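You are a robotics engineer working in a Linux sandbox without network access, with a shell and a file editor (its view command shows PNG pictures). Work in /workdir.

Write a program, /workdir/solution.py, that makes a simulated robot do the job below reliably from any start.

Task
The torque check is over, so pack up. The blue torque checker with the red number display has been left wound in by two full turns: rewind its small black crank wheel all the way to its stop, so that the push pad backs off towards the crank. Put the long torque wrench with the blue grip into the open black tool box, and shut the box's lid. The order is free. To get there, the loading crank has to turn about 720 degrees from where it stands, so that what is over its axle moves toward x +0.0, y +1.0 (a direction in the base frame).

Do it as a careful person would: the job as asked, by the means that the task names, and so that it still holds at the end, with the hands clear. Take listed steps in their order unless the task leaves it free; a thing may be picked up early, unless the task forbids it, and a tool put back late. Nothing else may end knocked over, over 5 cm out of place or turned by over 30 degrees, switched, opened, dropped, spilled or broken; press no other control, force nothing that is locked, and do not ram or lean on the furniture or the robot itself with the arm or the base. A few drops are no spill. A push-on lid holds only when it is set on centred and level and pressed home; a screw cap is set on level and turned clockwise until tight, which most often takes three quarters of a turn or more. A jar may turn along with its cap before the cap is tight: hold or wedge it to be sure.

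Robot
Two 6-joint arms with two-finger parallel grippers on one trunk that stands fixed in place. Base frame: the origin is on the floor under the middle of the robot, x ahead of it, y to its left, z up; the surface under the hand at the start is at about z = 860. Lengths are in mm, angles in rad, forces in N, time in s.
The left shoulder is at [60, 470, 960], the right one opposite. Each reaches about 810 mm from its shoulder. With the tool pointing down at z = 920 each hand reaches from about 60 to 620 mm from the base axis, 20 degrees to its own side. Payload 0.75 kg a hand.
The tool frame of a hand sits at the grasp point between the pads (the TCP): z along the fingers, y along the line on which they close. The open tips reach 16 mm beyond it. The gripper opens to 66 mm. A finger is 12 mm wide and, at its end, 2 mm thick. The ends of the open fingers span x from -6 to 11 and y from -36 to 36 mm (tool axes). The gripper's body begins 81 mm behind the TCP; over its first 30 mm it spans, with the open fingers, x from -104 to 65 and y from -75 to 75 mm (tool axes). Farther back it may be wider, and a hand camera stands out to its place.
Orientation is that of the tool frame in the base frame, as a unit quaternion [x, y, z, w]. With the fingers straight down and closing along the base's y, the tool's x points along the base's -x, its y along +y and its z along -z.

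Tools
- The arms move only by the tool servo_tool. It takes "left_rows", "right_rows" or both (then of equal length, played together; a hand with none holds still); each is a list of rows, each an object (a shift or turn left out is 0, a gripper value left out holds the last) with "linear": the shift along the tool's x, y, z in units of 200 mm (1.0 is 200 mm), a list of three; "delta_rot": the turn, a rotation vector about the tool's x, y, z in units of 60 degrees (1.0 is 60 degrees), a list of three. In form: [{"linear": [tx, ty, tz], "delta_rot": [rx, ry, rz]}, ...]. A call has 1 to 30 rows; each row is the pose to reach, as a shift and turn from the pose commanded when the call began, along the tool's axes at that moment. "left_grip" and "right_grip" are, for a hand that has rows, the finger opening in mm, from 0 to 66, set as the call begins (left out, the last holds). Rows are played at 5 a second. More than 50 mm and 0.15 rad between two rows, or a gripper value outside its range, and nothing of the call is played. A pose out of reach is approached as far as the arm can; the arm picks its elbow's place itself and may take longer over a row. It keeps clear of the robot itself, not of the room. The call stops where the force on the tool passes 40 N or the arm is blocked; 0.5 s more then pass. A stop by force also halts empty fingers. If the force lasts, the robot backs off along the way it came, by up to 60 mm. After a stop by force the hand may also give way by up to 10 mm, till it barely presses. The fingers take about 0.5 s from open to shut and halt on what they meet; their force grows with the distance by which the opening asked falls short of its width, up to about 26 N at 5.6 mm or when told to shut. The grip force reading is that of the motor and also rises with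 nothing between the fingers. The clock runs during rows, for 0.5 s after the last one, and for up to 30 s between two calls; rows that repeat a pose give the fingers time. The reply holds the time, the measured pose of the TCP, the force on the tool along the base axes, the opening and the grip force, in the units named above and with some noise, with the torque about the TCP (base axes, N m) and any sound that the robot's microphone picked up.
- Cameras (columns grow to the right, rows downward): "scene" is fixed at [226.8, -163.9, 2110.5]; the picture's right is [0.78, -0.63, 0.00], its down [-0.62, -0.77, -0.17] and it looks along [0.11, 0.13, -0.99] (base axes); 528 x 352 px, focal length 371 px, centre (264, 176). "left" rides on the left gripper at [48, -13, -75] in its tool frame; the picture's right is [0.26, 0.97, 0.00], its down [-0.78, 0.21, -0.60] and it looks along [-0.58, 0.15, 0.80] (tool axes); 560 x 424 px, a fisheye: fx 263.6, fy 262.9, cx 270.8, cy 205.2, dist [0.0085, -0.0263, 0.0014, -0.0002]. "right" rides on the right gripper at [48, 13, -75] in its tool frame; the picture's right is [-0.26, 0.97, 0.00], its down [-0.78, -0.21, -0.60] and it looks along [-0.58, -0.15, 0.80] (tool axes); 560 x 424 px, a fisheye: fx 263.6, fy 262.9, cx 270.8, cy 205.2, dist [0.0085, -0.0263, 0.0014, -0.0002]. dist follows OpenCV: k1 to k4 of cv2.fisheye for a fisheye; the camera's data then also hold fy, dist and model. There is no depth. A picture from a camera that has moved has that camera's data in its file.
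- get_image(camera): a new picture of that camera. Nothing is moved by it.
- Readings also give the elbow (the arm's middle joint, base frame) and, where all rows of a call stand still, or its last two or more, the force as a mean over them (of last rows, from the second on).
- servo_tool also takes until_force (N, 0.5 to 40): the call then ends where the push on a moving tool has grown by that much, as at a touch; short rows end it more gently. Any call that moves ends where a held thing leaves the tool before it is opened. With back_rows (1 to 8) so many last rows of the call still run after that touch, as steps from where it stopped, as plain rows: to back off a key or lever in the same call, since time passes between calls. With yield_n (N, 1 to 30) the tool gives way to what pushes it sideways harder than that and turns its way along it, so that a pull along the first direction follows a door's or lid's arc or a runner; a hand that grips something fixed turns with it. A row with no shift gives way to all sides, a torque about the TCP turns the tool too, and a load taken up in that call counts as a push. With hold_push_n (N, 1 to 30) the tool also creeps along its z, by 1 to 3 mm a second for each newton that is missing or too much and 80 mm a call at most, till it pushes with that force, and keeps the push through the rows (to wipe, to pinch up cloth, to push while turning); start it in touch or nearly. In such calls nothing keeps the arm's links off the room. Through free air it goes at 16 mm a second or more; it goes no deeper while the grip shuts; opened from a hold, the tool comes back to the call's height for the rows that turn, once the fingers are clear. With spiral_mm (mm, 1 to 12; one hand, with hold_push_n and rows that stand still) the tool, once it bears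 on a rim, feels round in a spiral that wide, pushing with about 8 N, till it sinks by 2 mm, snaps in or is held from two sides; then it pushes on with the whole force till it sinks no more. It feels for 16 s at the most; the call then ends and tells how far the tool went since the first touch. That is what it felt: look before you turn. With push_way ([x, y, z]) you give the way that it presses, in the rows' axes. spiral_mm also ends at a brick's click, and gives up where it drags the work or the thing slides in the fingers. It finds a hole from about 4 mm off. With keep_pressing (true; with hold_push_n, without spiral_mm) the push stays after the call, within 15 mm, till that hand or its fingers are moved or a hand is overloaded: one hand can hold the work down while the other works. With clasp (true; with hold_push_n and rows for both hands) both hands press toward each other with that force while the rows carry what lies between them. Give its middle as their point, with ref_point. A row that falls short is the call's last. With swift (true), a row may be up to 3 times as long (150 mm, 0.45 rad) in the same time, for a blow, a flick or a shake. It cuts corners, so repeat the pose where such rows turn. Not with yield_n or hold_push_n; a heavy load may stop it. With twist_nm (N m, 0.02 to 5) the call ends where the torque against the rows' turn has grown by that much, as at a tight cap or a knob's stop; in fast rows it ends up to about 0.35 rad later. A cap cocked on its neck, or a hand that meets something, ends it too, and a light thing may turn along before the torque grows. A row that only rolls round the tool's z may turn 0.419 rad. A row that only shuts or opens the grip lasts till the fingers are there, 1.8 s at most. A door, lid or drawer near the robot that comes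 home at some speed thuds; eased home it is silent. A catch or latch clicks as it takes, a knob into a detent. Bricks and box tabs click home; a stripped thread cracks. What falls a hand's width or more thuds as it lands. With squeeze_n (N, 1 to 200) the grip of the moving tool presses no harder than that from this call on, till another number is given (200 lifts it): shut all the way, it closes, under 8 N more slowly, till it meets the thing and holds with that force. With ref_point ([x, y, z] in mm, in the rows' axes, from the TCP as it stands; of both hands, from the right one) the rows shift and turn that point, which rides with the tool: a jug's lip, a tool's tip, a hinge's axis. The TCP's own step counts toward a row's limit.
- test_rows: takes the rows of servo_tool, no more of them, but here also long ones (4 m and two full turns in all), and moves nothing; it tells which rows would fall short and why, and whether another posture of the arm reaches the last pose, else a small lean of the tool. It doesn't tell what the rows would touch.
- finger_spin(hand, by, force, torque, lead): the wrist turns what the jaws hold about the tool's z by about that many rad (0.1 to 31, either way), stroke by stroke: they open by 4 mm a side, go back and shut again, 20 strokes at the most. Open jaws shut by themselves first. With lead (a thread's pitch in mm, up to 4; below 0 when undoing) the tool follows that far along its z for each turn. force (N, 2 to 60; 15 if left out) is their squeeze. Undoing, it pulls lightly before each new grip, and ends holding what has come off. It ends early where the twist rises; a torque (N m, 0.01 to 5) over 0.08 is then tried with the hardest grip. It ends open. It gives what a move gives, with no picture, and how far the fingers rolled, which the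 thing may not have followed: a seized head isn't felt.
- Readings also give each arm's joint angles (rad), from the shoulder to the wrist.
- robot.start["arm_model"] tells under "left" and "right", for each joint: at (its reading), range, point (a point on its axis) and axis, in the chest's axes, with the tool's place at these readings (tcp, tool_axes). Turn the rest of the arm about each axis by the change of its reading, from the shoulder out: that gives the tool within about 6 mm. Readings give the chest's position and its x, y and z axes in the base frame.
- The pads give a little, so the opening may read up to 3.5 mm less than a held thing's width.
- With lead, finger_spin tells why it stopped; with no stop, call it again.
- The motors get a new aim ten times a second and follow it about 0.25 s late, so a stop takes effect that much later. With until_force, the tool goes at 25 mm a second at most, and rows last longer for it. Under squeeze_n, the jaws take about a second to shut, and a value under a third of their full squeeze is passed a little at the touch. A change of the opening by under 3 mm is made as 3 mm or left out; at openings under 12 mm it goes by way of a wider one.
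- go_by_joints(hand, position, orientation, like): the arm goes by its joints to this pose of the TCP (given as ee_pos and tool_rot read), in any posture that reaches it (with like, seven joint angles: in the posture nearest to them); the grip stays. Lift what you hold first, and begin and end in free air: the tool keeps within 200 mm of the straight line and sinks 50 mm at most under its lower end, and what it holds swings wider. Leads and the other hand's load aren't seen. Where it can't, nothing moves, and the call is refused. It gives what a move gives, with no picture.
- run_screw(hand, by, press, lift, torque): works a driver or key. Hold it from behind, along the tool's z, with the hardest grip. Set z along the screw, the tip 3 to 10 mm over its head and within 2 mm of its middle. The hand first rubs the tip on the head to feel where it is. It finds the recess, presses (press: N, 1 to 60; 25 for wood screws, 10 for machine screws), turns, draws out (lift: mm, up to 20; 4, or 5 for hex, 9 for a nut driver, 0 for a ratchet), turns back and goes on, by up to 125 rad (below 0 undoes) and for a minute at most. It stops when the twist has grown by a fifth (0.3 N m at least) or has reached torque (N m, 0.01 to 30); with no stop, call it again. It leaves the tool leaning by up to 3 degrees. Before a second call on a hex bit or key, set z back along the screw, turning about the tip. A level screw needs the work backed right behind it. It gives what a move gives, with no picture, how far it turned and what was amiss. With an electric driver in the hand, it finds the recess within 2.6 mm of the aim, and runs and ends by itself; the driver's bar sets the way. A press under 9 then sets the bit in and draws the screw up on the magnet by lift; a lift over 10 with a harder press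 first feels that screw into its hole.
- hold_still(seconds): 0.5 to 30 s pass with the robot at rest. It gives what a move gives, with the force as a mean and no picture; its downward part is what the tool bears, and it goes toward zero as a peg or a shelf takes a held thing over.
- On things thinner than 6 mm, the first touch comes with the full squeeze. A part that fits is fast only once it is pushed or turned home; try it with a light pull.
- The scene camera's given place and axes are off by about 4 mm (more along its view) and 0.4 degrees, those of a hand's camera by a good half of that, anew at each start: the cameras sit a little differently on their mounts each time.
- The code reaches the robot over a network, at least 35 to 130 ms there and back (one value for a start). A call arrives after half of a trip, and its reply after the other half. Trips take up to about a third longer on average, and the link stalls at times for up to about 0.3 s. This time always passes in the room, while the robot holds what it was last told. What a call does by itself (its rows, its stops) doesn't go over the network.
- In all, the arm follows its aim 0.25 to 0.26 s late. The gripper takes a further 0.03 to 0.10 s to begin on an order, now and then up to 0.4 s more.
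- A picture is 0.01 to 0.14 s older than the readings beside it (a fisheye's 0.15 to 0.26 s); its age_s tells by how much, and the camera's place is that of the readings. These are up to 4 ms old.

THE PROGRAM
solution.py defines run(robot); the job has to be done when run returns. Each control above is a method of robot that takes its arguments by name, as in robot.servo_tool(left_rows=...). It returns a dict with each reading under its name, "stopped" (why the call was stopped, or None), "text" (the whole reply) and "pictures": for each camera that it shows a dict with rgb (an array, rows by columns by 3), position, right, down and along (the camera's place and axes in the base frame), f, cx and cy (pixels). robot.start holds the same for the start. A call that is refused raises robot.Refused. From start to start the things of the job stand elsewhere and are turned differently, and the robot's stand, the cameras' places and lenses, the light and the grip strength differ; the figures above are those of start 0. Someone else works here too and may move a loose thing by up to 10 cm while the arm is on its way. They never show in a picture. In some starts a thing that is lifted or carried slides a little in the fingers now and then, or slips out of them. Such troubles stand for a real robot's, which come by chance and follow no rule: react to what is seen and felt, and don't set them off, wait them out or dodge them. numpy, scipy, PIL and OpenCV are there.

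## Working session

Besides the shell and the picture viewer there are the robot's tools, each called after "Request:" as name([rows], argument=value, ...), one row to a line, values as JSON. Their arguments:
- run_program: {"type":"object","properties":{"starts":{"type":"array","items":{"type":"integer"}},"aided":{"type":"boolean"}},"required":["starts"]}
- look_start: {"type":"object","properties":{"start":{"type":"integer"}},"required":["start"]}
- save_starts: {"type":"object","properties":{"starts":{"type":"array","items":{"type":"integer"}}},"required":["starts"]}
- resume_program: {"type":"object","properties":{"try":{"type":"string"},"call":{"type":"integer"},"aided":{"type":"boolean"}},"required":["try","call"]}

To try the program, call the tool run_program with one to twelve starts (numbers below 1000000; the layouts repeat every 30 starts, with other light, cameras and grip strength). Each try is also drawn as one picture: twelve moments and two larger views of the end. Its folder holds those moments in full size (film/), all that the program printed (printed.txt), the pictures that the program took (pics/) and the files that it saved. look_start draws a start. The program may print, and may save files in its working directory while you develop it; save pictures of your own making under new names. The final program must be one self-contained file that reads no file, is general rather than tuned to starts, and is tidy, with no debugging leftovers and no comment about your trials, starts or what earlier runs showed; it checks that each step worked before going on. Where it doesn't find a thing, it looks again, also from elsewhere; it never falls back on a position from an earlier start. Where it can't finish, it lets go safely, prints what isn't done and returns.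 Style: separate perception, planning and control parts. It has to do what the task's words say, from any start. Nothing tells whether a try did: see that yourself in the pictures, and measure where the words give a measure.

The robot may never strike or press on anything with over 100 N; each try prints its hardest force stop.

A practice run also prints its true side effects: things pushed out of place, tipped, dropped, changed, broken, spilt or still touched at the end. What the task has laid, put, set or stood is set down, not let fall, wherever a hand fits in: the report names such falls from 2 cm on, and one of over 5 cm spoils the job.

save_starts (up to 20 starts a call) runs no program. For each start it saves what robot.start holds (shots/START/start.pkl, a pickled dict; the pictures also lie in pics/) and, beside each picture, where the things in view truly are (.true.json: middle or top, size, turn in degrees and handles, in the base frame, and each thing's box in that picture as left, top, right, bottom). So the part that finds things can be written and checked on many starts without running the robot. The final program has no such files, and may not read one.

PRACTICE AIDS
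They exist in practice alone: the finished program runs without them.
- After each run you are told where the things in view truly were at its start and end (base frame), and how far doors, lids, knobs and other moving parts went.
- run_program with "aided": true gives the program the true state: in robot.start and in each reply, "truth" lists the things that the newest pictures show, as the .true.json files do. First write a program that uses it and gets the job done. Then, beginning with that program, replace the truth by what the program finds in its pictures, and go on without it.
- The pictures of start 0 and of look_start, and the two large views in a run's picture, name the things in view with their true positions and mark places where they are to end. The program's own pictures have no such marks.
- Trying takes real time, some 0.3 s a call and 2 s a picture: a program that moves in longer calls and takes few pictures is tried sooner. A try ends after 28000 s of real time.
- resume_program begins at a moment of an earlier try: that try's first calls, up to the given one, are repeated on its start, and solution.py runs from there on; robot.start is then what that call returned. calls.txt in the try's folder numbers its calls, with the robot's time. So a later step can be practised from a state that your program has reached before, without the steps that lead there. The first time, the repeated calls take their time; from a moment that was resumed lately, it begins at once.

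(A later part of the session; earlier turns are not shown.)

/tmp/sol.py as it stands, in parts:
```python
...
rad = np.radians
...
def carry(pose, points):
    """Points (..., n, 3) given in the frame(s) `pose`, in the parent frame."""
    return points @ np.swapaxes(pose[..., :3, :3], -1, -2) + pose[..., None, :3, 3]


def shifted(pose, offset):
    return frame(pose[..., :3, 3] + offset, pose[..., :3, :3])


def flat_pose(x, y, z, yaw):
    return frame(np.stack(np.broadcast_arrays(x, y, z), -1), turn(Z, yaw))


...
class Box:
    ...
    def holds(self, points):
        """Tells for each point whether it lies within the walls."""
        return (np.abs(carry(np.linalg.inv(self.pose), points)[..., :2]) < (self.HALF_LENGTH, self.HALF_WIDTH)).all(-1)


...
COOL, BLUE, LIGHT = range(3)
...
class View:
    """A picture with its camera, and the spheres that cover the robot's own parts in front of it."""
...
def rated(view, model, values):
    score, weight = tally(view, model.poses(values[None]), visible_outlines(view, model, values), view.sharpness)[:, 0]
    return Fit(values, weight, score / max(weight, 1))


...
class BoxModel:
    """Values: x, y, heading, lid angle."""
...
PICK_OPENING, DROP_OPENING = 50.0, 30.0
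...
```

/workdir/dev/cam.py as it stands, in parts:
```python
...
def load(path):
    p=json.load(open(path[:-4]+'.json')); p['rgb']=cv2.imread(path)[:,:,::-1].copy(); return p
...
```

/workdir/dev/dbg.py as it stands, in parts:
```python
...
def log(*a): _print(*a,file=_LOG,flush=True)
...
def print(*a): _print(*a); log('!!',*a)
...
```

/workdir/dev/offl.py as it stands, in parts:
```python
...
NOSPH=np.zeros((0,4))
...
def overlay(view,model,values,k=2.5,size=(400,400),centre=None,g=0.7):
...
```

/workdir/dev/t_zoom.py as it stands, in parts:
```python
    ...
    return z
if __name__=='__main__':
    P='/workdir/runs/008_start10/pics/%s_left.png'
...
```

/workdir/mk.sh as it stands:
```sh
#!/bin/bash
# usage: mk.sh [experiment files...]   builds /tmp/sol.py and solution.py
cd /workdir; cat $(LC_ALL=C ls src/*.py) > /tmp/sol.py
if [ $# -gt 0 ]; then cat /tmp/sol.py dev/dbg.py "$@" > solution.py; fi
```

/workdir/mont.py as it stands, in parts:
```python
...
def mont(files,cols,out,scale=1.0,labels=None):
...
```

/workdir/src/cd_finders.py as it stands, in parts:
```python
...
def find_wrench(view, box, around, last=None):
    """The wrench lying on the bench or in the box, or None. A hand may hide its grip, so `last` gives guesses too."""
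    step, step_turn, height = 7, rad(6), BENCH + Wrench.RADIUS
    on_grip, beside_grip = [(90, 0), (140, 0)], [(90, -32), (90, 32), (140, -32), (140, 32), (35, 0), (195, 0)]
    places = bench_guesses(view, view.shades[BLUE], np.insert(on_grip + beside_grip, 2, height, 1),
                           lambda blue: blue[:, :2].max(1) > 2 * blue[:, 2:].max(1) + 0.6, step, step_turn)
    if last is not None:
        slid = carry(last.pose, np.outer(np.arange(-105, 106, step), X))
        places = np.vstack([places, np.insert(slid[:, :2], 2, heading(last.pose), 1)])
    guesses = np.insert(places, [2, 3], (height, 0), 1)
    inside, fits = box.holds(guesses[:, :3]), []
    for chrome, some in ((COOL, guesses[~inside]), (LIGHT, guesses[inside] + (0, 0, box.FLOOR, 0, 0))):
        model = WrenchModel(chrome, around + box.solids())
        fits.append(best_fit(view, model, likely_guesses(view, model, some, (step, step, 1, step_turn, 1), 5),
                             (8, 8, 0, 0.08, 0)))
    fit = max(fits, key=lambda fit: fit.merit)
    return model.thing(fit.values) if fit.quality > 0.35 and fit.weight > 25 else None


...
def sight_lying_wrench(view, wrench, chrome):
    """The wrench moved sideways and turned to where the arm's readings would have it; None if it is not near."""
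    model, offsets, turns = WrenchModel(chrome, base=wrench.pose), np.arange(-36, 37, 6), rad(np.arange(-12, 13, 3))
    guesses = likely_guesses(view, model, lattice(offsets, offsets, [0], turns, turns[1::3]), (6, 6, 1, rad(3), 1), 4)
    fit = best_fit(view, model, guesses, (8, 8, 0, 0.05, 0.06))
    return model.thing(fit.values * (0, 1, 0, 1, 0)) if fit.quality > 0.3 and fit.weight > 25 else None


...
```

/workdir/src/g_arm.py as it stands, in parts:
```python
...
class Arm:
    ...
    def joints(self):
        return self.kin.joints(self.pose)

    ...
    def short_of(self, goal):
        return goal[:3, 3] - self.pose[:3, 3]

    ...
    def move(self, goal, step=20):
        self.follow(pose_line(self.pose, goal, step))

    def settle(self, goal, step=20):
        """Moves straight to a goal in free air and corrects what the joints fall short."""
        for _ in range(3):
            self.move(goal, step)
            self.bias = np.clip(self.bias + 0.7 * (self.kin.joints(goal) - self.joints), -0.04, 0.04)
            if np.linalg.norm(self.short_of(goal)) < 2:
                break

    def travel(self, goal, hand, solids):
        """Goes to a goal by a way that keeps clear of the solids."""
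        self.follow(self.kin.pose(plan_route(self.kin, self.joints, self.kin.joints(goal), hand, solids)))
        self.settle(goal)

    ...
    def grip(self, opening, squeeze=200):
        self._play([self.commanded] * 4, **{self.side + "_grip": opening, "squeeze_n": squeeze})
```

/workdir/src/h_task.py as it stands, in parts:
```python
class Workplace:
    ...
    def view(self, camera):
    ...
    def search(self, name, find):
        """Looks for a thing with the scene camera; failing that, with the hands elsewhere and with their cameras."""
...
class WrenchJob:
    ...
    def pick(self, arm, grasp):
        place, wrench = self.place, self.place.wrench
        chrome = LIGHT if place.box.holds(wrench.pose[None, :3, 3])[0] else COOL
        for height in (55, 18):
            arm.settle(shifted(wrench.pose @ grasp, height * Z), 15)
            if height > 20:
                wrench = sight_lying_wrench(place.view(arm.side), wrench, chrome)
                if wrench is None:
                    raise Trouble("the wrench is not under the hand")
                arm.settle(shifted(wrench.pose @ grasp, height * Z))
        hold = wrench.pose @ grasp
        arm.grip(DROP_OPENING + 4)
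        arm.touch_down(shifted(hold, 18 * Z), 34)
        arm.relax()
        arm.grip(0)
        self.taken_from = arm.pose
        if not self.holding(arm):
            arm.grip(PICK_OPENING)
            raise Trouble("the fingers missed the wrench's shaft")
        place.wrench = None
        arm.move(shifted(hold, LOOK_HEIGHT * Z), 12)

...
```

View /workdir/v/a.png

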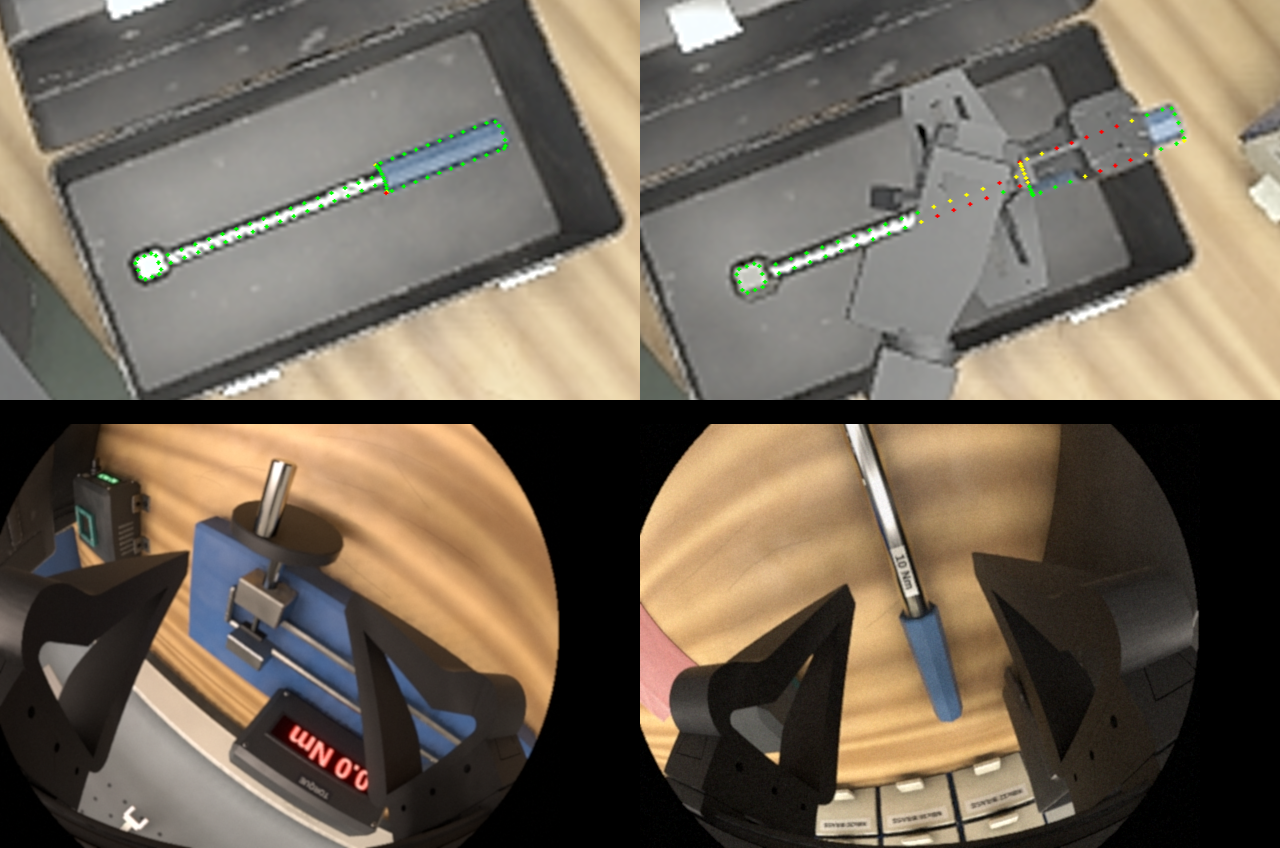

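```bash
cd /workdir; python - <<'E'
p='src/cd_finders.py'; s=open(p).read()
s=s.replace('''    inside, fits = box.holds(guesses[:, :3]), []
    for chrome, some in ((COOL, guesses[~inside]), (LIGHT, guesses[inside] + (0, 0, box.FLOOR, 0, 0))):''','''    inside, fits = box.holds(carry(flat_pose(*guesses[:, :4].T), np.outer(np.linspace(-130, 130, 5), X))), []
    for chrome, some in ((COOL, guesses[~inside.any(1)]), (LIGHT, guesses[inside.all(1)] + (0, 0, box.FLOOR, 0, 0))):''')
open(p,'w').write(s)
p='src/g_arm.py'; s=open(p).read()
s=s.replace('''    def settle(self, goal, step=20):
        """Moves straight to a goal in free air and corrects what the joints fall short."""
        for _ in range(3):
            self.move(goal, step)
            self.bias = np.clip(self.bias + 0.7 * (self.kin.joints(goal) - self.joints), -0.04, 0.04)
            if np.linalg.norm(self.short_of(goal)) < 2:
                break
''','''    def settle(self, goal, step=20, within=3):
        """Moves straight to a goal in free air and corrects what the joints fall short."""
        for _ in range(3):
            if np.linalg.norm(self.short_of(goal)) < within:
                break
            self.move(goal, step)
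            self.bias = np.clip(self.bias + 0.6 * (self.kin.joints(goal) - self.joints), -0.04, 0.04)
''').replace('''hand, solids)))
        self.settle(goal)''','''hand, solids)))
        self.settle(goal, within=7)''')
open(p,'w').write(s)
p='src/h_task.py'; s=open(p).read()
a=s.index("        for height in (55, 18):"); b=s.index("        arm.grip(DROP_OPENING + 4)")
s=s[:a]+'''        arm.settle(shifted(wrench.pose @ grasp, 55 * Z), 15)
        hold = (sight_lying_wrench(place.view(arm.side), wrench, chrome) or wrench).pose @ grasp
        arm.settle(shifted(hold, 45 * Z))
        arm.settle(shifted(hold, 18 * Z), 15)
'''+s[b:]
open(p,'w').write(s)
E
cat > lg.py <<'E'
import sys,glob,re
# usage: lg.py RUN [pattern] : compact log; consecutive lines of one step are merged
def show(d,pat=None,full=False):
    L=open(d+'/log.txt').read().split('\n'); out=[]; prev=None; n=0
    for l in L:
        l=l.replace('_run_module_as_main>','').replace('>settle>move','>settle').replace('settle>move','settle'); l=re.sub(r' +',' ',l).replace('[ ','[').replace('. ',' ').replace(' ]',']')
        w=l.split(' ')
        key=w[2] if len(w)>3 and w[0].isdigit() else None
        note=key and re.search('heard|stopped|left the',l)
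        if key and key==prev and not full and not note and not last_note: n+=1; out[-1]=l+' x%d'%n
        else: n=1; out.append(l)
        prev=key; last_note=note
    for l in out:
        if not pat or re.search(pat,l): print(l[:210])
if __name__=='__main__':
    full='-f' in sys.argv; a=[x for x in sys.argv if x!='-f']
    for d in sorted(glob.glob('/workdir/runs/%s_*'%a[1])): print('==',d[14:]); show(d,a[2] if len(a)>2 else None,full)
E
./mk.sh dev/none.py
```

```text
(no output)
```

Request:
run_program(starts=[0,1], aided=true)

```text
start 0: the program ran to its end; ended at 449 s after 196 calls; force stops 0; side effects: none; picture: runs/011_start0/film.png
truly, at the start (base frame, mm): loading crank middle [458.0, 370.0, 919.0], turned to 720.0 degrees (shut 0.0, open 1080.0); torque wrench middle [414.0, -419.0, 873.0], turned 0.0 degrees; tool box middle [447.0, -216.0, 921.0], turned -18.0 degrees; tool box lid middle [502.0, -50.0, 1077.0], turned to 105.0 degrees (shut 0.0, open 105.0); tool battery middle [500.0, -559.0, 892.0], turned -90.0 degrees; torque checker push pad middle [574.0, 370.0, 919.0], slid to -0.0 (shut 0.0, open 26.0); red rag middle [403.0, -751.0, 861.0], its own corners [[274.0, -688.0, 861.0], [336.0, -875.0, 862.0], [525.0, -813.0, 861.0], [463.0, -626.0, 861.0]], 100% lying open
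truly, at the end (base frame, mm): loading crank middle [458.0, 370.0, 919.0], turned to 0.0 degrees (shut 0.0, open 1080.0); tool box middle [447.0, -216.0, 922.0], turned -18.0 degrees; tool box lid middle [447.0, -215.0, 1031.0], turned to 2.2 degrees (shut 0.0, open 105.0); torque checker screw nut middle [519.0, 370.0, 919.0], slid to 0.0 (shut -1.0, open 37.0); tool battery middle [500.0, -559.0, 892.0], turned -90.0 degrees; torque checker push pad middle [550.0, 370.0, 919.0], slid to -0.0 (shut 0.0, open 26.0); red rag middle [403.0, -751.0, 861.0], its own corners [[274.0, -688.0, 861.0], [336.0, -875.0, 862.0], [525.0, -813.0, 861.0], [463.0, -626.0, 861.0]], 100% lying open
truly, parts that move: loading crank turns from 0 (shut) to 1080 (open) degrees: 720 at the start, -0 to 720 on the way, 0 at the end; tool box lid turns from 0 (shut) to 105 (open) degrees: 105 at the start, 2.2 to 105 on the way, 2.2 at the end; torque checker push pad slides from 0 (shut) to 26 (open) mm: -0 at the start, -0 to -0 on the way, -0 at the end; thirty millimetre black bolt drawer slides from 0 (shut) to 126 (open) mm: 0 at the start, 0 to 0 on the way, 0 at the end; twelve millimetre black bolt drawer slides from 0 (shut) to 126 (open) mm: 0 at the start, 0 to 0 on the way, 0 at the end; thirty-five millimetre black bolt drawer slides from 0 (shut) to 126 (open) mm: 0 at the start, 0 to 0 on the way, 0 at the end; twelve millimetre brass bolt drawer slides from 0 (shut) to 126 (open) mm: 0 at the start, 0 to 0 on the way, 0 at the end; sixteen millimetre black bolt drawer slides from 0 (shut) to 126 (open) mm: 0 at the start, 0 to 0 on the way, 0 at the end
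Trouble: the box has been moved
Not done: the lid of the box is not shut and latched

start 1: the program ran to its end; ended at 334 s after 235 calls; force stops 1, the hardest at 40 N; side effects: none; picture: runs/011_start1/film.png
truly, at the start (base frame, mm): loading crank middle [508.0, 420.0, 919.0], turned to 720.0 degrees (shut 0.0, open 1080.0); torque wrench middle [424.0, -356.0, 873.0], turned 167.0 degrees; tool box middle [421.0, -66.0, 921.0], turned -74.0 degrees; tool box lid middle [589.0, -18.0, 1077.0], turned to 105.0 degrees (shut 0.0, open 105.0); tool battery middle [550.0, -466.0, 892.0], turned -90.0 degrees; torque checker push pad middle [624.0, 420.0, 919.0], slid to -0.0 (shut 0.0, open 26.0); red rag middle [453.0, -701.0, 861.0], its own corners [[324.0, -638.0, 861.0], [386.0, -825.0, 862.0], [575.0, -763.0, 861.0], [513.0, -576.0, 861.0]], 100% lying open
truly, at the end (base frame, mm): loading crank middle [508.0, 420.0, 919.0], turned to 0.0 degrees (shut 0.0, open 1080.0); torque wrench middle [426.0, -75.0, 877.0], turned 107.0 degrees; tool box middle [422.0, -67.0, 922.0], turned -74.0 degrees; tool box lid middle [422.0, -67.0, 1031.0], turned to 2.3 degrees (shut 0.0, open 105.0); torque checker screw nut middle [569.0, 420.0, 919.0], slid to 0.0 (shut -1.0, open 37.0); tool battery middle [550.0, -466.0, 892.0], turned -90.0 degrees; torque checker push pad middle [600.0, 420.0, 919.0], slid to -0.0 (shut 0.0, open 26.0); red rag middle [453.0, -701.0, 861.0], its own corners [[324.0, -638.0, 861.0], [386.0, -825.0, 862.0], [575.0, -763.0, 861.0], [513.0, -576.0, 861.0]], 100% lying open
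truly, parts that move: loading crank turns from 0 (shut) to 1080 (open) degrees: 720 at the start, -0 to 720 on the way, 0 at the end; tool box lid turns from 0 (shut) to 105 (open) degrees: 105 at the start, 1.9 to 105 on the way, 2.3 at the end; torque checker push pad slides from 0 (shut) to 26 (open) mm: -0 at the start, -0 to -0 on the way, -0 at the end; thirty millimetre black bolt drawer slides from 0 (shut) to 126 (open) mm: 0 at the start, 0 to 0 on the way, 0 at the end; twelve millimetre black bolt drawer slides from 0 (shut) to 126 (open) mm: 0 at the start, 0 to 0 on the way, 0 at the end; thirty-five millimetre black bolt drawer slides from 0 (shut) to 126 (open) mm: 0 at the start, 0 to 0 on the way, 0 at the end; twelve millimetre brass bolt drawer slides from 0 (shut) to 126 (open) mm: 0 at the start, 0 to 0 on the way, 0 at the end; sixteen millimetre black bolt drawer slides from 0 (shut) to 126 (open) mm: 0 at the start, 0 to 0 on the way, 0 at the end
Not done: the lid of the box is not shut and latched
```

```bash
cd /workdir; ls runs | tail -3
```

```text
010_start0
011_start0
011_start1
```

```bash
cd /workdir; python lg.py 011 | sed -e 's/ W\[452, -21., 877\] -19\/0//' | awk '/==/{p=1} /plan_tipping/{p=1} p' | sed -n '1,125p' | cut -c1-170 | tail -n +18
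```

```text
26 r pick>move 10 [429.8 -418.2 980.9] o15.0 F [1 1 -15] e1.54 W[413, -418, 976] 0/1 B[447, -216] -18 L105.0
30 r carry_over_box>travel>travel 15 [480.5 -221.8 1067.7] o15.0 F [-6 -4 -5] e0.84 W[467, -220, 1058] -18/17 B[447, -216] -18 L105.0
33 r travel>settle 1 [480.2 -221.2 1073.1] o15.0 F [24 17 5] e0.85 W[467, -219, 1063] -19/17 B[447, -216] -18 L105.0 x3
 # find_box [454 -213.2 860] -18.1 lid 105 w125 q0.69 
 # held_wrench_slide -0.052656545615561906 w37 q0.78 [-0.05 1.39 0 -0.01 0]
37 r lay_in_box 16 [466.2 -219.4 912.1] o15.0 F [-19 -11 -8] e1.21 W[451, -217, 906] -18/7 B[447, -216] -18 L105.0
38 r lay_in_box>settle 1 [464.2 -216.6 908.2] o15.0 F [-17 -13 -6] e1.21 W[449, -214, 903] -18/8 B[447, -216] -18 L105.0 x2
39 r lay_in_box>move 3 [464.6 -215.5 895] o15.0 F [4 2 2] e1.22 W[449, -213, 890] -18/8 B[447, -216] -18 L105.0
43 r lay_in_box>touch_down 1 [465.9 -216.2 880.8] o14.3 F [4 3 10] e1.25 W[451, -213, 877] -18/0 B[447, -216] -18 L105.0 x5
44 r lay_in_box>relax 1 [465.9 -216.2 880.9] o14.2 F [4 3 -1] e1.25 W[451, -213, 877] -18/0 B[447, -216] -18 L105.0
45 r lay_in_box>grip 4 [466.4 -216.8 881.1] o30.2 F [3 3 -1] e1.25 W[451, -213, 877] -18/0 B[447, -216] -18 L105.0
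48 r lay_in_box 9 [478.1 -222.7 1079.1] o30.2 F [-18 -11 -11] e0.86 W[451, -213, 877] -18/0 B[447, -216] -18 L105.0
51 r go_home>travel>travel 14 [295.8 -469 1162.7] o30.2 F [13 2 9] e1.39 W[451, -213, 877] -18/0 B[447, -216] -18 L105.0
 # find_box [454.1 -213.3 860] -18.1 lid 105 w140 q0.70 
 # find_wrench [456.8 -210.5 877] -18.3 w33 q0.26 w82 q0.77 
 # find_box [454.1 -213.3 860] -18.1 lid 105 w140 q0.71 
 # plan_tipping 10 left [[418.0, 52.0, 1111.0], [361.0, -120.0, 1136.0]] z[0.2 -1 -0.3]
56 l tip>reach_for>grip 4 [299.8 470.1 1157.6] o0.0 F [-1 1 0] e1.39 W[451, -213, 877] -18/0 B[447, -216] -18 L105.0
60 l reach_for>travel>travel 16 [417.8 52.6 1105] o0.0 F [0 1 6] e1.49 W[451, -213, 877] -18/0 B[447, -216] -18 L105.0
 # find_box [454.1 -213.4 860] -18.1 lid 105 w140 q0.71 
65 l tip 23 [361.4 -122.1 1127.4] o0.0 F [-12 18 -3] e0.99 W[451, -213, 877] -18/0 B[447, -216] -18 L2.2
 # find_box None w99 q0.34 w86 q0.29 
72 l go_home>travel>travel 20 [299.2 470.5 1157.5] o0.0 F [13 -1 10] e1.39 W[451, -213, 877] -18/0 B[447, -216] -18 L2.2
 # find_box None w140 q0.24 w93 q0.30 
79 r search>travel>travel 18 [247.9 -252.3 1238.5] o30.2 F [-9 -12 -19] e0.81 W[451, -213, 877] -18/0 B[447, -216] -18 L2.2
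 # find_box None w123 q0.24 w92 q0.30 
 # find_box None w54 q0.28 w54 q0.28 
92 r go_home>travel>travel 18 [296.7 -468.7 1164] o30.2 F [12 1 12] e1.39 W[451, -213, 877] -18/0 B[447, -216] -18 L2.2
93 r travel>settle 1 [297.4 -470.2 1161] o30.2 F [-3 1 0] e1.39 W[451, -213, 877] -18/0 B[447, -216] -18 L2.2
98 l search>travel>travel 18 [250 249.4 1234.1] o0.0 F [-8 12 -19] e0.80 W[451, -213, 877] -18/0 B[447, -216] -18 L2.2
 # find_box [472 -212.7 860] 161.8 lid 68 w140 q0.24 w93 q0.30 
105 l go_home>travel>travel 18 [299.1 469.9 1158.4] o0.0 F [13 -1 12] e1.39 W[451, -213, 877] -18/0 B[447, -216] -18 L2.2
 # plan_tipping 23 right [[427.0, -339.0, 1171.0], [454.0, -258.0, 1147.0]] z[0.2 0.1 -1]
108 r tip>reach_for>grip 4 [297.6 -470.6 1159.7] o0.0 F [1 -2 5] e1.39 W[451, -213, 877] -18/0 B[447, -216] -18 L2.2
110 r reach_for>travel>travel 8 [425.6 -337.7 1173.9] o0.0 F [-15 -6 -12] e1.03 W[451, -213, 877] -18/0 B[447, -216] -18 L2.2
 # find_box None w93 q0.30 w93 q0.30 
114 r tip 13 [453 -258.2 1149.3] o0.0 F [-16 -10 -13] e0.87 W[451, -213, 877] -18/0 B[447, -216] -18 L2.2
 # find_box [472.2 -212.9 860] 161.9 lid 79 w88 q0.33 w88 q0.33 
120 r go_home>travel>travel 13 [298.1 -468.2 1163] o0.0 F [11 1 10] e1.38 W[451, -213, 877] -18/0 B[447, -216] -18 L2.2
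 # find_box None w93 q0.30 w93 q0.30 
128 r search>travel>travel 20 [248.5 -249.7 1236.7] o0.0 F [-9 -12 -19] e0.80 W[451, -213, 877] -18/0 B[447, -216] -18 L2.2
 # find_box None w92 q0.30 w92 q0.30 
 # find_box None w34 q0.29 w93 q0.20 
143 r go_home>travel>travel 19 [298.4 -468.4 1162] o0.0 F [12 0 12] e1.39 W[451, -213, 877] -18/0 B[447, -216] -18 L2.2
147 l search>travel>travel 18 [248.9 248.8 1233.9] o0.0 F [-9 12 -19] e0.81 W[451, -213, 877] -18/0 B[447, -216] -18 L2.2
 # find_box [472 -212.7 860] 161.7 lid 68 w93 q0.30 w93 q0.30 
155 l go_home>travel>travel 18 [299.3 469.3 1159.2] o0.0 F [12 -1 13] e1.39 W[451, -213, 877] -18/0 B[447, -216] -18 L2.2
 # plan_tipping 23 right [[427.0, -339.0, 1171.0], [454.0, -258.0, 1147.0]] z[0.2 0.1 -1]
158 r tip>reach_for>grip 4 [297.3 -469 1161] o0.0 F [6 0 4] e1.40 W[451, -213, 877] -18/0 B[447, -216] -18 L2.2
160 r reach_for>travel>travel 8 [426.5 -337.5 1173.7] o0.0 F [-13 -5 -13] e1.03 W[451, -213, 877] -18/0 B[447, -216] -18 L2.2
 # find_box None w93 q0.30 w93 q0.29 
164 r tip 13 [453.4 -258.1 1149.4] o0.0 F [-15 -11 -13] e0.86 W[451, -213, 877] -18/0 B[447, -216] -18 L2.2
 # find_box [472.1 -212.8 860] 161.9 lid 79 w88 q0.33 w88 q0.33 
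169 r go_home>travel>travel 13 [298.2 -468.7 1161.6] o0.0 F [12 1 8] e1.39 W[451, -213, 877] -18/0 B[447, -216] -18 L2.2
 # find_box [472.1 -212.8 860] 161.8 lid 68 w93 q0.30 w93 q0.30 
 # plan_tipping 23 right [[427.0, -339.0, 1171.0], [454.0, -258.0, 1147.0]] z[0.2 0.1 -1]
176 r tip>reach_for>grip 4 [296.8 -469.1 1161] o0.0 F [8 0 7] e1.39 W[451, -213, 877] -18/0 B[447, -216] -18 L2.2
178 r reach_for>travel>travel 8 [426.1 -338.4 1173.6] o0.0 F [-14 -6 -14] e1.03 W[451, -213, 877] -18/0 B[447, -216] -18 L2.2
 # find_box None w93 q0.30 w93 q0.30 
182 r tip 14 [453.8 -258.7 1149] o0.0 F [-16 -10 -13] e0.86 W[451, -213, 877] -18/0 B[447, -216] -18 L2.2
 # find_box [472.1 -212.9 860] 161.8 lid 79 w88 q0.33 w88 q0.33 
187 r go_home>travel>travel 13 [297.9 -468.8 1161.8] o0.0 F [11 1 9] e1.39 W[451, -213, 877] -18/0 B[447, -216] -18 L2.2
 # find_box [472.1 -212.7 860] 161.8 lid 68 w93 q0.31 w93 q0.31 
 # plan_tipping 23 right [[429.0, -340.0, 1171.0], [456.0, -260.0, 1147.0]] z[0.1 0.2 -1]
194 r tip>reach_for>grip 4 [296.5 -469.2 1160.8] o0.0 F [8 0 5] e1.39 W[451, -213, 877] -18/0 B[447, -216] -18 L2.2
196 r reach_for>travel>travel 9 [429.3 -338.9 1172.5] o0.0 F [-16 -5 -14] e0.96 W[451, -213, 877] -18/0 B[447, -216] -18 L2.2
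 # find_box [472.1 -212.6 860] 161.8 lid 68 w93 q0.30 w93 q0.31 
200 r tip 13 [456.4 -260.2 1149.5] o0.0 F [-18 -9 -14] e0.81 W[451, -213, 877] -18/0 B[447, -216] -18 L2.2
 # find_box [472 -212.9 860] 161.8 lid 79 w82 q0.31 w82 q0.32 
207 r go_home>travel>travel 17 [297.8 -470 1163] o0.0 F [11 1 11] e1.38 W[451, -213, 877] -18/0 B[447, -216] -18 L2.2
 # find_box [472 -212.8 860] 161.8 lid 68 w93 q0.30 w93 q0.30 
 # plan_tipping 23 right [[427.0, -339.0, 1171.0], [454.0, -258.0, 1147.0]] z[0.2 0.1 -1]
213 r tip>reach_for>grip 4 [296.5 -470.6 1161.5] o0.0 F [8 0 7] e1.39 W[451, -213, 877] -18/0 B[447, -216] -18 L2.2
216 r reach_for>travel>travel 8 [427.4 -338.6 1173.3] o0.0 F [-14 -6 -12] e1.03 W[451, -213, 877] -18/0 B[447, -216] -18 L2.2
 # find_box None w93 q0.30 w93 q0.30 
220 r tip 13 [454.4 -257.7 1149.4] o0.0 F [-17 -10 -14] e0.86 W[451, -213, 877] -18/0 B[447, -216] -18 L2.2
 # find_box [472.1 -212.8 860] 161.8 lid 79 w88 q0.33 w90 q0.32 
226 r go_home>travel>travel 16 [296.5 -468.2 1162.3] o0.0 F [10 2 12] e1.39 W[451, -213, 877] -18/0 B[447, -216] -18 L2.2
 # find_box None w93 q0.30 w93 q0.30 
234 r search>travel>travel 20 [248.2 -250.1 1236.3] o0.0 F [-9 -11 -19] e0.81 W[451, -213, 877] -18/0 B[447, -216] -18 L2.2
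 # find_box None w92 q0.29 w92 q0.30 
 # find_box [709.9 -705.7 860] -132.1 lid 2 w34 q0.29 w5 q0.74 
249 r go_home>travel>travel 19 [298.4 -468.1 1162.2] o0.0 F [13 1 12] e1.39 W[451, -213, 877] -18/0 B[447, -216] -18 L2.2
 # plan_pressing 16 right [[646.0, -653.0, 1089.0], [646.0, -653.0, 1051.0]] z[0.6 -0.2 -0.8]
251 r press>reach_for>grip 4 [298.3 -468.4 1161.8] o0.0 F [11 2 10] e1.39 W[451, -213, 877] -18/0 B[447, -216] -18 L2.2
255 r reach_for>travel>travel 17 [645.5 -654.6 1089.9] o0.0 F [-23 7 -9] e0.77 W[451, -213, 877] -18/0 B[447, -216] -18 L2.2
 # find_box [455.2 -213.4 860] 161.7 lid 0 w35 q0.27 w22 q0.65 
!! Trouble: the box has been moved
259 r go_home>travel>travel 17 [298.9 -467.7 1162] o0.0 F [10 -1 10] e1.38 W[451, -213, 877] -18/0 B[447, -216] -18 L2.2
 # find_box None w93 q0.29 w93 q0.30 
268 r search>travel>travel 18 [248.9 -250.5 1236.3] o0.0 F [-9 -11 -19] e0.81 W[451, -213, 877] -18/0 B[447, -216] -18 L2.2
 # find_box None w92 q0.30 w92 q0.30 
 # find_box [389.9 -96.1 860] 73.0 lid 86 w9 q0.36 w42 q0.32 
283 r go_home>travel>travel 18 [298.8 -468.7 1161.4] o0.0 F [12 2 12] e1.39 W[451, -213, 877] -18/0 B[447, -216] -18 L2.2
 # find_box None w28 q0.25 w93 q0.30 
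290 r search>travel>travel 18 [248.7 -249.4 1236.9] o0.0 F [-9 -11 -19] e0.80 W[451, -213, 877] -18/0 B[447, -216] -18 L2.2
 # find_box None w22 q0.13 w92 q0.30 
 # find_box None w61 q0.22 w37 q0.24 
304 r go_home>travel>travel 18 [298.8 -468.7 1162.6] o0.0 F [12 1 12] e1.38 W[451, -213, 877] -18/0 B[447, -216] -18 L2.2
308 l search>travel>travel 18 [249.4 248.2 1233.9] o0.0 F [-8 12 -20] e0.81 W[451, -213, 877] -18/0 B[447, -216] -18 L2.2
 # find_box None w28 q0.25 w93 q0.30 
 # find_box [636.7 176.1 860] 89.5 lid 107 w18 q0.37 w30 q0.30 
321 l go_home>travel>travel 18 [299.6 469.4 1158.1] o0.0 F [12 0 12] e1.39 W[451, -213, 877] -18/0 B[447, -216] -18 L2.2
 # find_checker [479 374.8 915] -0.6 w114 q0.72 
 # plan_cranking 14 left z[0.34 -0.6 -0.72] x[-0.9 -0.2 -0.3]
325 l grip 4 [299.4 469.8 1157.7] o65.8 F [-2 1 -1] e1.39 W[451, -213, 877] -18/0 B[447, -216] -18 L2.2
327 l travel>travel 9 [435.7 434.2 1019.2] o65.8 F [1 0 7] e1.78 C0.0 peg[39.4 -4.8 86.1]
 # sight_crank [473.4 369 910.1] a2 true [470.0, 370.0, 915.0] w143 q0.56 [473.43 368.95 910.15 -0.01 -0.01 0.01 0.03]
```

```bash
cd /workdir; python lg.py 011 | awk '/== 011_start1/{p=1} p' | grep -E 'find_box|plan_|!!|press|stopp|sight|held' | cut -c1-150 | head -50; grep -n get_image runs/011_start0/calls.txt | sed -n 8,16p | tr '\n' ' '; grep -n get_image runs/011_start1/calls.txt | sed -n 8,18p| tr '\n' ' '
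```

```text
 # find_box [425.8 -65.2 860] -73.7 lid 105 w138 q0.68 
 # find_box [425.9 -65.1 860] -73.7 lid 105 w138 q0.68 
 # plan_pick 20 right z[0.53 0 -0.85] x[-0.8 0 -0.5]
 # find_box [425.9 -65.2 860] -73.7 lid 105 w138 q0.68 
 # sight_lying_wrench [426.5 -350.3 873] 167.0 w53 q0.47 [2.8 -7.08 0 -0 -0.05]
 # find_box [425.4 -63.9 860] -73.9 lid 105 w117 q0.62 
 # held_wrench_slide 17.751856112196073 w50 q0.52 [17.75 3.33 0 -0.02 0]
 # find_box [425.5 -63.8 860] -73.9 lid 105 w118 q0.63 
 # held_wrench_slide -3.968639076026953 w48 q0.67 [-3.97 2.69 0 -0.02 0]
 # find_box [425.8 -65.2 860] -73.7 lid 105 w138 q0.68 
 # find_box [425.8 -65 860] -73.7 lid 105 w138 q0.68 
 # plan_tipping 8 left [[613.0, 173.0, 1102.0], [436.0, 121.0, 1145.0]] z[0.2 -1 -0]
 # find_box [425.8 -65 860] -73.7 lid 105 w138 q0.68 
 # find_box [425.5 -65.1 860] -74.0 lid 5 w15 q0.61 
 # find_box [425.8 -65 860] 106.3 lid 3 w82 q0.33 w28 q0.63 
 # plan_pressing 16 left [[453.0, 85.0, 1093.0], [453.0, 85.0, 1052.0]] z[0.4 -0.3 -0.9]
83 l press>reach_for>grip 4 [296.6 471 1160.1] o0.0 F [4 0 -3] e1.40 W[425, -74, 877] 107/0 B[421, -66] -74 L2.3
 # find_box [425.7 -64.8 860] 106.2 lid 4 w22 q0.62 
89 l press>move 3 [454.2 83.2 1059.6] o0.0 F [16 -18 7] e0.99 W[425, -74, 877] 107/0 B[421, -66] -74 L2.3
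98 l press 1 [453.7 84.3 1057.9] o0.0 F [3 -4 37] e1.13 W[425, -74, 877] 107/0 B[421, -66] -74 L1.9 x11
99 l press 1 [454.9 85.3 1059.2] o0.0 F [-2 2 -1] e1.13 W[425, -75, 877] 107/0 B[421, -66] -74 L2.3 stopped in row 1 (left hand): the force on the too
100 l press>move 3 [451.5 84.9 1094.5] o0.0 F [-14 15 -10] e0.91 W[425, -75, 877] 107/0 B[421, -66] -74 L2.3
 # find_box [425.7 -65.3 860] 106.2 lid 3 w28 q0.63 
 # plan_pressing 16 left [[453.0, 85.0, 1093.0], [453.0, 85.0, 1052.0]] z[0.4 -0.3 -0.9]
106 l press>reach_for>grip 4 [295.3 468.9 1154.6] o0.0 F [7 0 3] e1.42 W[425, -75, 877] 107/0 B[421, -66] -74 L2.3
 # find_box [425.8 -65 860] 106.2 lid 4 w22 q0.63 
112 l press>move 3 [452.4 83.6 1064.6] o0.0 F [17 -17 6] e1.00 W[425, -75, 877] 107/0 B[421, -66] -74 L2.3
123 l press 1 [452.9 83.6 1058.1] o0.0 F [3 -3 39] e1.14 W[425, -75, 877] 107/0 B[421, -66] -74 L1.9 x13
125 l press>move 4 [452.2 85 1093.3] o0.0 F [-15 13 -10] e0.92 W[425, -75, 877] 107/0 B[421, -66] -74 L2.3
 # find_box [425.9 -65.6 860] 106.2 lid 3 w28 q0.63 
 # plan_pressing 16 left [[454.0, 85.0, 1094.0], [454.0, 85.0, 1052.0]] z[0.4 -0.3 -0.9]
131 l press>reach_for>grip 4 [296.1 470.3 1157.9] o0.0 F [12 -1 8] e1.40 W[425, -75, 877] 107/0 B[421, -66] -74 L2.3
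 # find_box [426.2 -65.1 860] 106.1 lid 4 w22 q0.63 
136 l press>move 4 [452.5 82.9 1065.5] o0.0 F [17 -17 7] e0.99 W[425, -75, 877] 107/0 B[421, -66] -74 L2.3
147 l press 1 [453.5 83.9 1058.1] o0.0 F [0 -2 37] e1.14 W[425, -75, 877] 107/0 B[421, -66] -74 L2.0 x13
149 l press>move 4 [454.9 86.4 1094.7] o0.0 F [-14 14 -11] e0.90 W[425, -75, 877] 107/0 B[421, -66] -74 L2.3
 # find_box [425.9 -65.5 860] 106.2 lid 3 w28 q0.63 
 # plan_pressing 16 left [[454.0, 85.0, 1094.0], [454.0, 85.0, 1052.0]] z[0.4 -0.3 -0.9]
155 l press>reach_for>grip 4 [296 469 1158.5] o0.0 F [10 -1 7] e1.40 W[425, -75, 877] 107/0 B[421, -66] -74 L2.3
 # find_box [426.1 -65.3 860] 106.0 lid 4 w21 q0.63 
161 l press>move 4 [452 82.3 1068.2] o0.0 F [15 -15 8] e0.99 W[425, -75, 877] 107/0 B[421, -66] -74 L2.3
172 l press 1 [454.1 83.8 1058] o0.0 F [3 -2 38] e1.14 W[426, -75, 877] 107/0 B[421, -67] -74 L1.9 x13
173 l press>move 4 [451.8 83.1 1095.3] o0.0 F [-15 14 -11] e0.89 W[426, -75, 877] 107/0 B[421, -67] -74 L2.3
 # find_box [425.9 -65.6 860] 106.2 lid 3 w28 q0.63 
 # plan_pressing 16 left [[454.0, 85.0, 1093.0], [454.0, 85.0, 1052.0]] z[0.4 -0.3 -0.9]
179 l press>reach_for>grip 4 [295.4 470.6 1159.6] o0.0 F [7 0 5] e1.40 W[426, -75, 877] 107/0 B[421, -67] -74 L2.3
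 # find_box [426.1 -65.3 860] 106.2 lid 4 w22 q0.62 
185 l press>move 4 [453.2 83.4 1066.1] o0.0 F [16 -18 7] e0.99 W[426, -75, 877] 107/0 B[421, -67] -74 L2.3
196 l press 1 [453.7 83.3 1058] o0.0 F [4 -3 39] e1.13 W[426, -75, 877] 107/0 B[421, -67] -74 L1.9 x13
197 l press>move 4 [451.8 84.2 1094] o0.0 F [-14 14 -11] e0.90 W[426, -75, 877] 107/0 B[421, -67] -74 L2.3
26:26 32.7 s get_image 40:40 51.2 s get_image 41:41 51.8 s get_image 42:42 52.7 s get_image 43:43 53.0 s get_image 46:46 59.6 s get_image 48:48 65.0 s get_image 50:50 71.5 s get_image 52:52 79.0 s get_image 25:25 36.8 s get_image 27:27 38.2 s get_image 40:40 57.7 s get_image 41:41 58.3 s get_image 42:42 59.1 s get_image 43:43 59.5 s get_image 46:46 67.3 s get_image 48:48 73.0 s get_image 50:50 77.7 s get_image 53:53 87.3 s get_image 69:69 104.6 s get_image 
```

```bash
cd /workdir/dev; cat > t_a.py <<'E'
from offl import *
ims=[]
for path,val in (('011_start0/pics/051',(454.1,-213.3,rad(-18.1),rad(2))),('011_start1/pics/051',(425.8,-65.1,rad(-73.7),rad(2)))):
    v=View(load('/workdir/runs/'+path+'_scene.png'),NOSPH); m=BoxModel(); print(rated(v,m,np.array(val)))
    ims.append(overlay(v,m,val,k=3.3,size=(640,560)))
mont(ims,2,'/workdir/v/a.png')
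E
python t_a.py
```

```text
Traceback (most recent call last):
  File "/workdir/dev/t_a.py", line 4, in <module>
    v=View(load('/workdir/runs/'+path+'_scene.png'),NOSPH); m=BoxModel(); print(rated(v,m,np.array(val)))
           ~~~~^^^^^^^^^^^^^^^^^^^^^^^^^^^^^^^^^^^^
  File "/workdir/dev/cam.py", line 3, in load
    p=json.load(open(path[:-4]+'.json')); p['rgb']=cv2.imread(path)[:,:,::-1].copy(); return p
                ~~~~^^^^^^^^^^^^^^^^^^^
FileNotFoundError: [Errno 2] No such file or directory: '/workdir/runs/011_start0/pics/051_scene.json'
```

View /workdir/v/a.png

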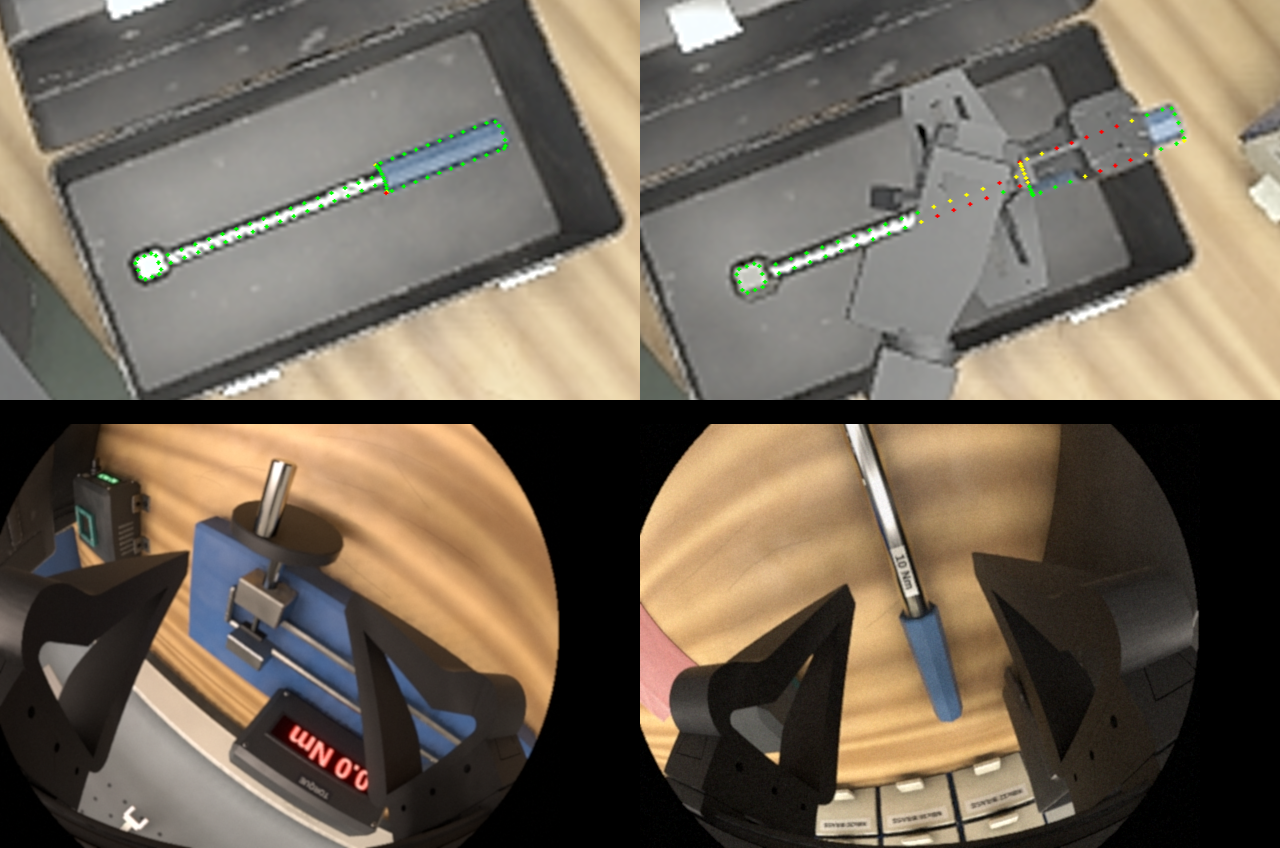

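```bash
cd /workdir/dev; ls ../runs/011_start0/pics ../runs/011_start1/pics | grep -E '^0[45].*png' | tr '\n' ' '; sed -i 's#011_start0/pics/051#011_start0/pics/052#; s#011_start1/pics/051#011_start1/pics/052#' t_a.py; python t_a.py
```

```text
046_scene.png 047_scene.png 048_scene.png 049_scene.png 053_scene.png 056_scene.png 059_scene.png 047_scene.png 048_scene.png 049_scene.png 050_scene.png 054_scene.png 057_scene.png 059_scene.png Traceback (most recent call last):
  File "/workdir/dev/t_a.py", line 4, in <module>
    v=View(load('/workdir/runs/'+path+'_scene.png'),NOSPH); m=BoxModel(); print(rated(v,m,np.array(val)))
           ~~~~^^^^^^^^^^^^^^^^^^^^^^^^^^^^^^^^^^^^
  File "/workdir/dev/cam.py", line 3, in load
    p=json.load(open(path[:-4]+'.json')); p['rgb']=cv2.imread(path)[:,:,::-1].copy(); return p
                ~~~~^^^^^^^^^^^^^^^^^^^
FileNotFoundError: [Errno 2] No such file or directory: '/workdir/runs/011_start0/pics/052_scene.json'
```

```bash
cd /workdir/dev; sed -i 's#011_start0/pics/052#011_start0/pics/059#; s#011_start1/pics/052#011_start1/pics/059#' t_a.py; python t_a.py
```

```text
Fit(values=array([ 454.1 , -213.3 ,   -0.32,    0.03]), weight=np.float64(22.0), quality=np.float64(0.5714760260148481))
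Fit(values=array([425.8 , -65.1 ,  -1.29,   0.03]), weight=np.float64(16.0), quality=np.float64(0.618366539478302))
```

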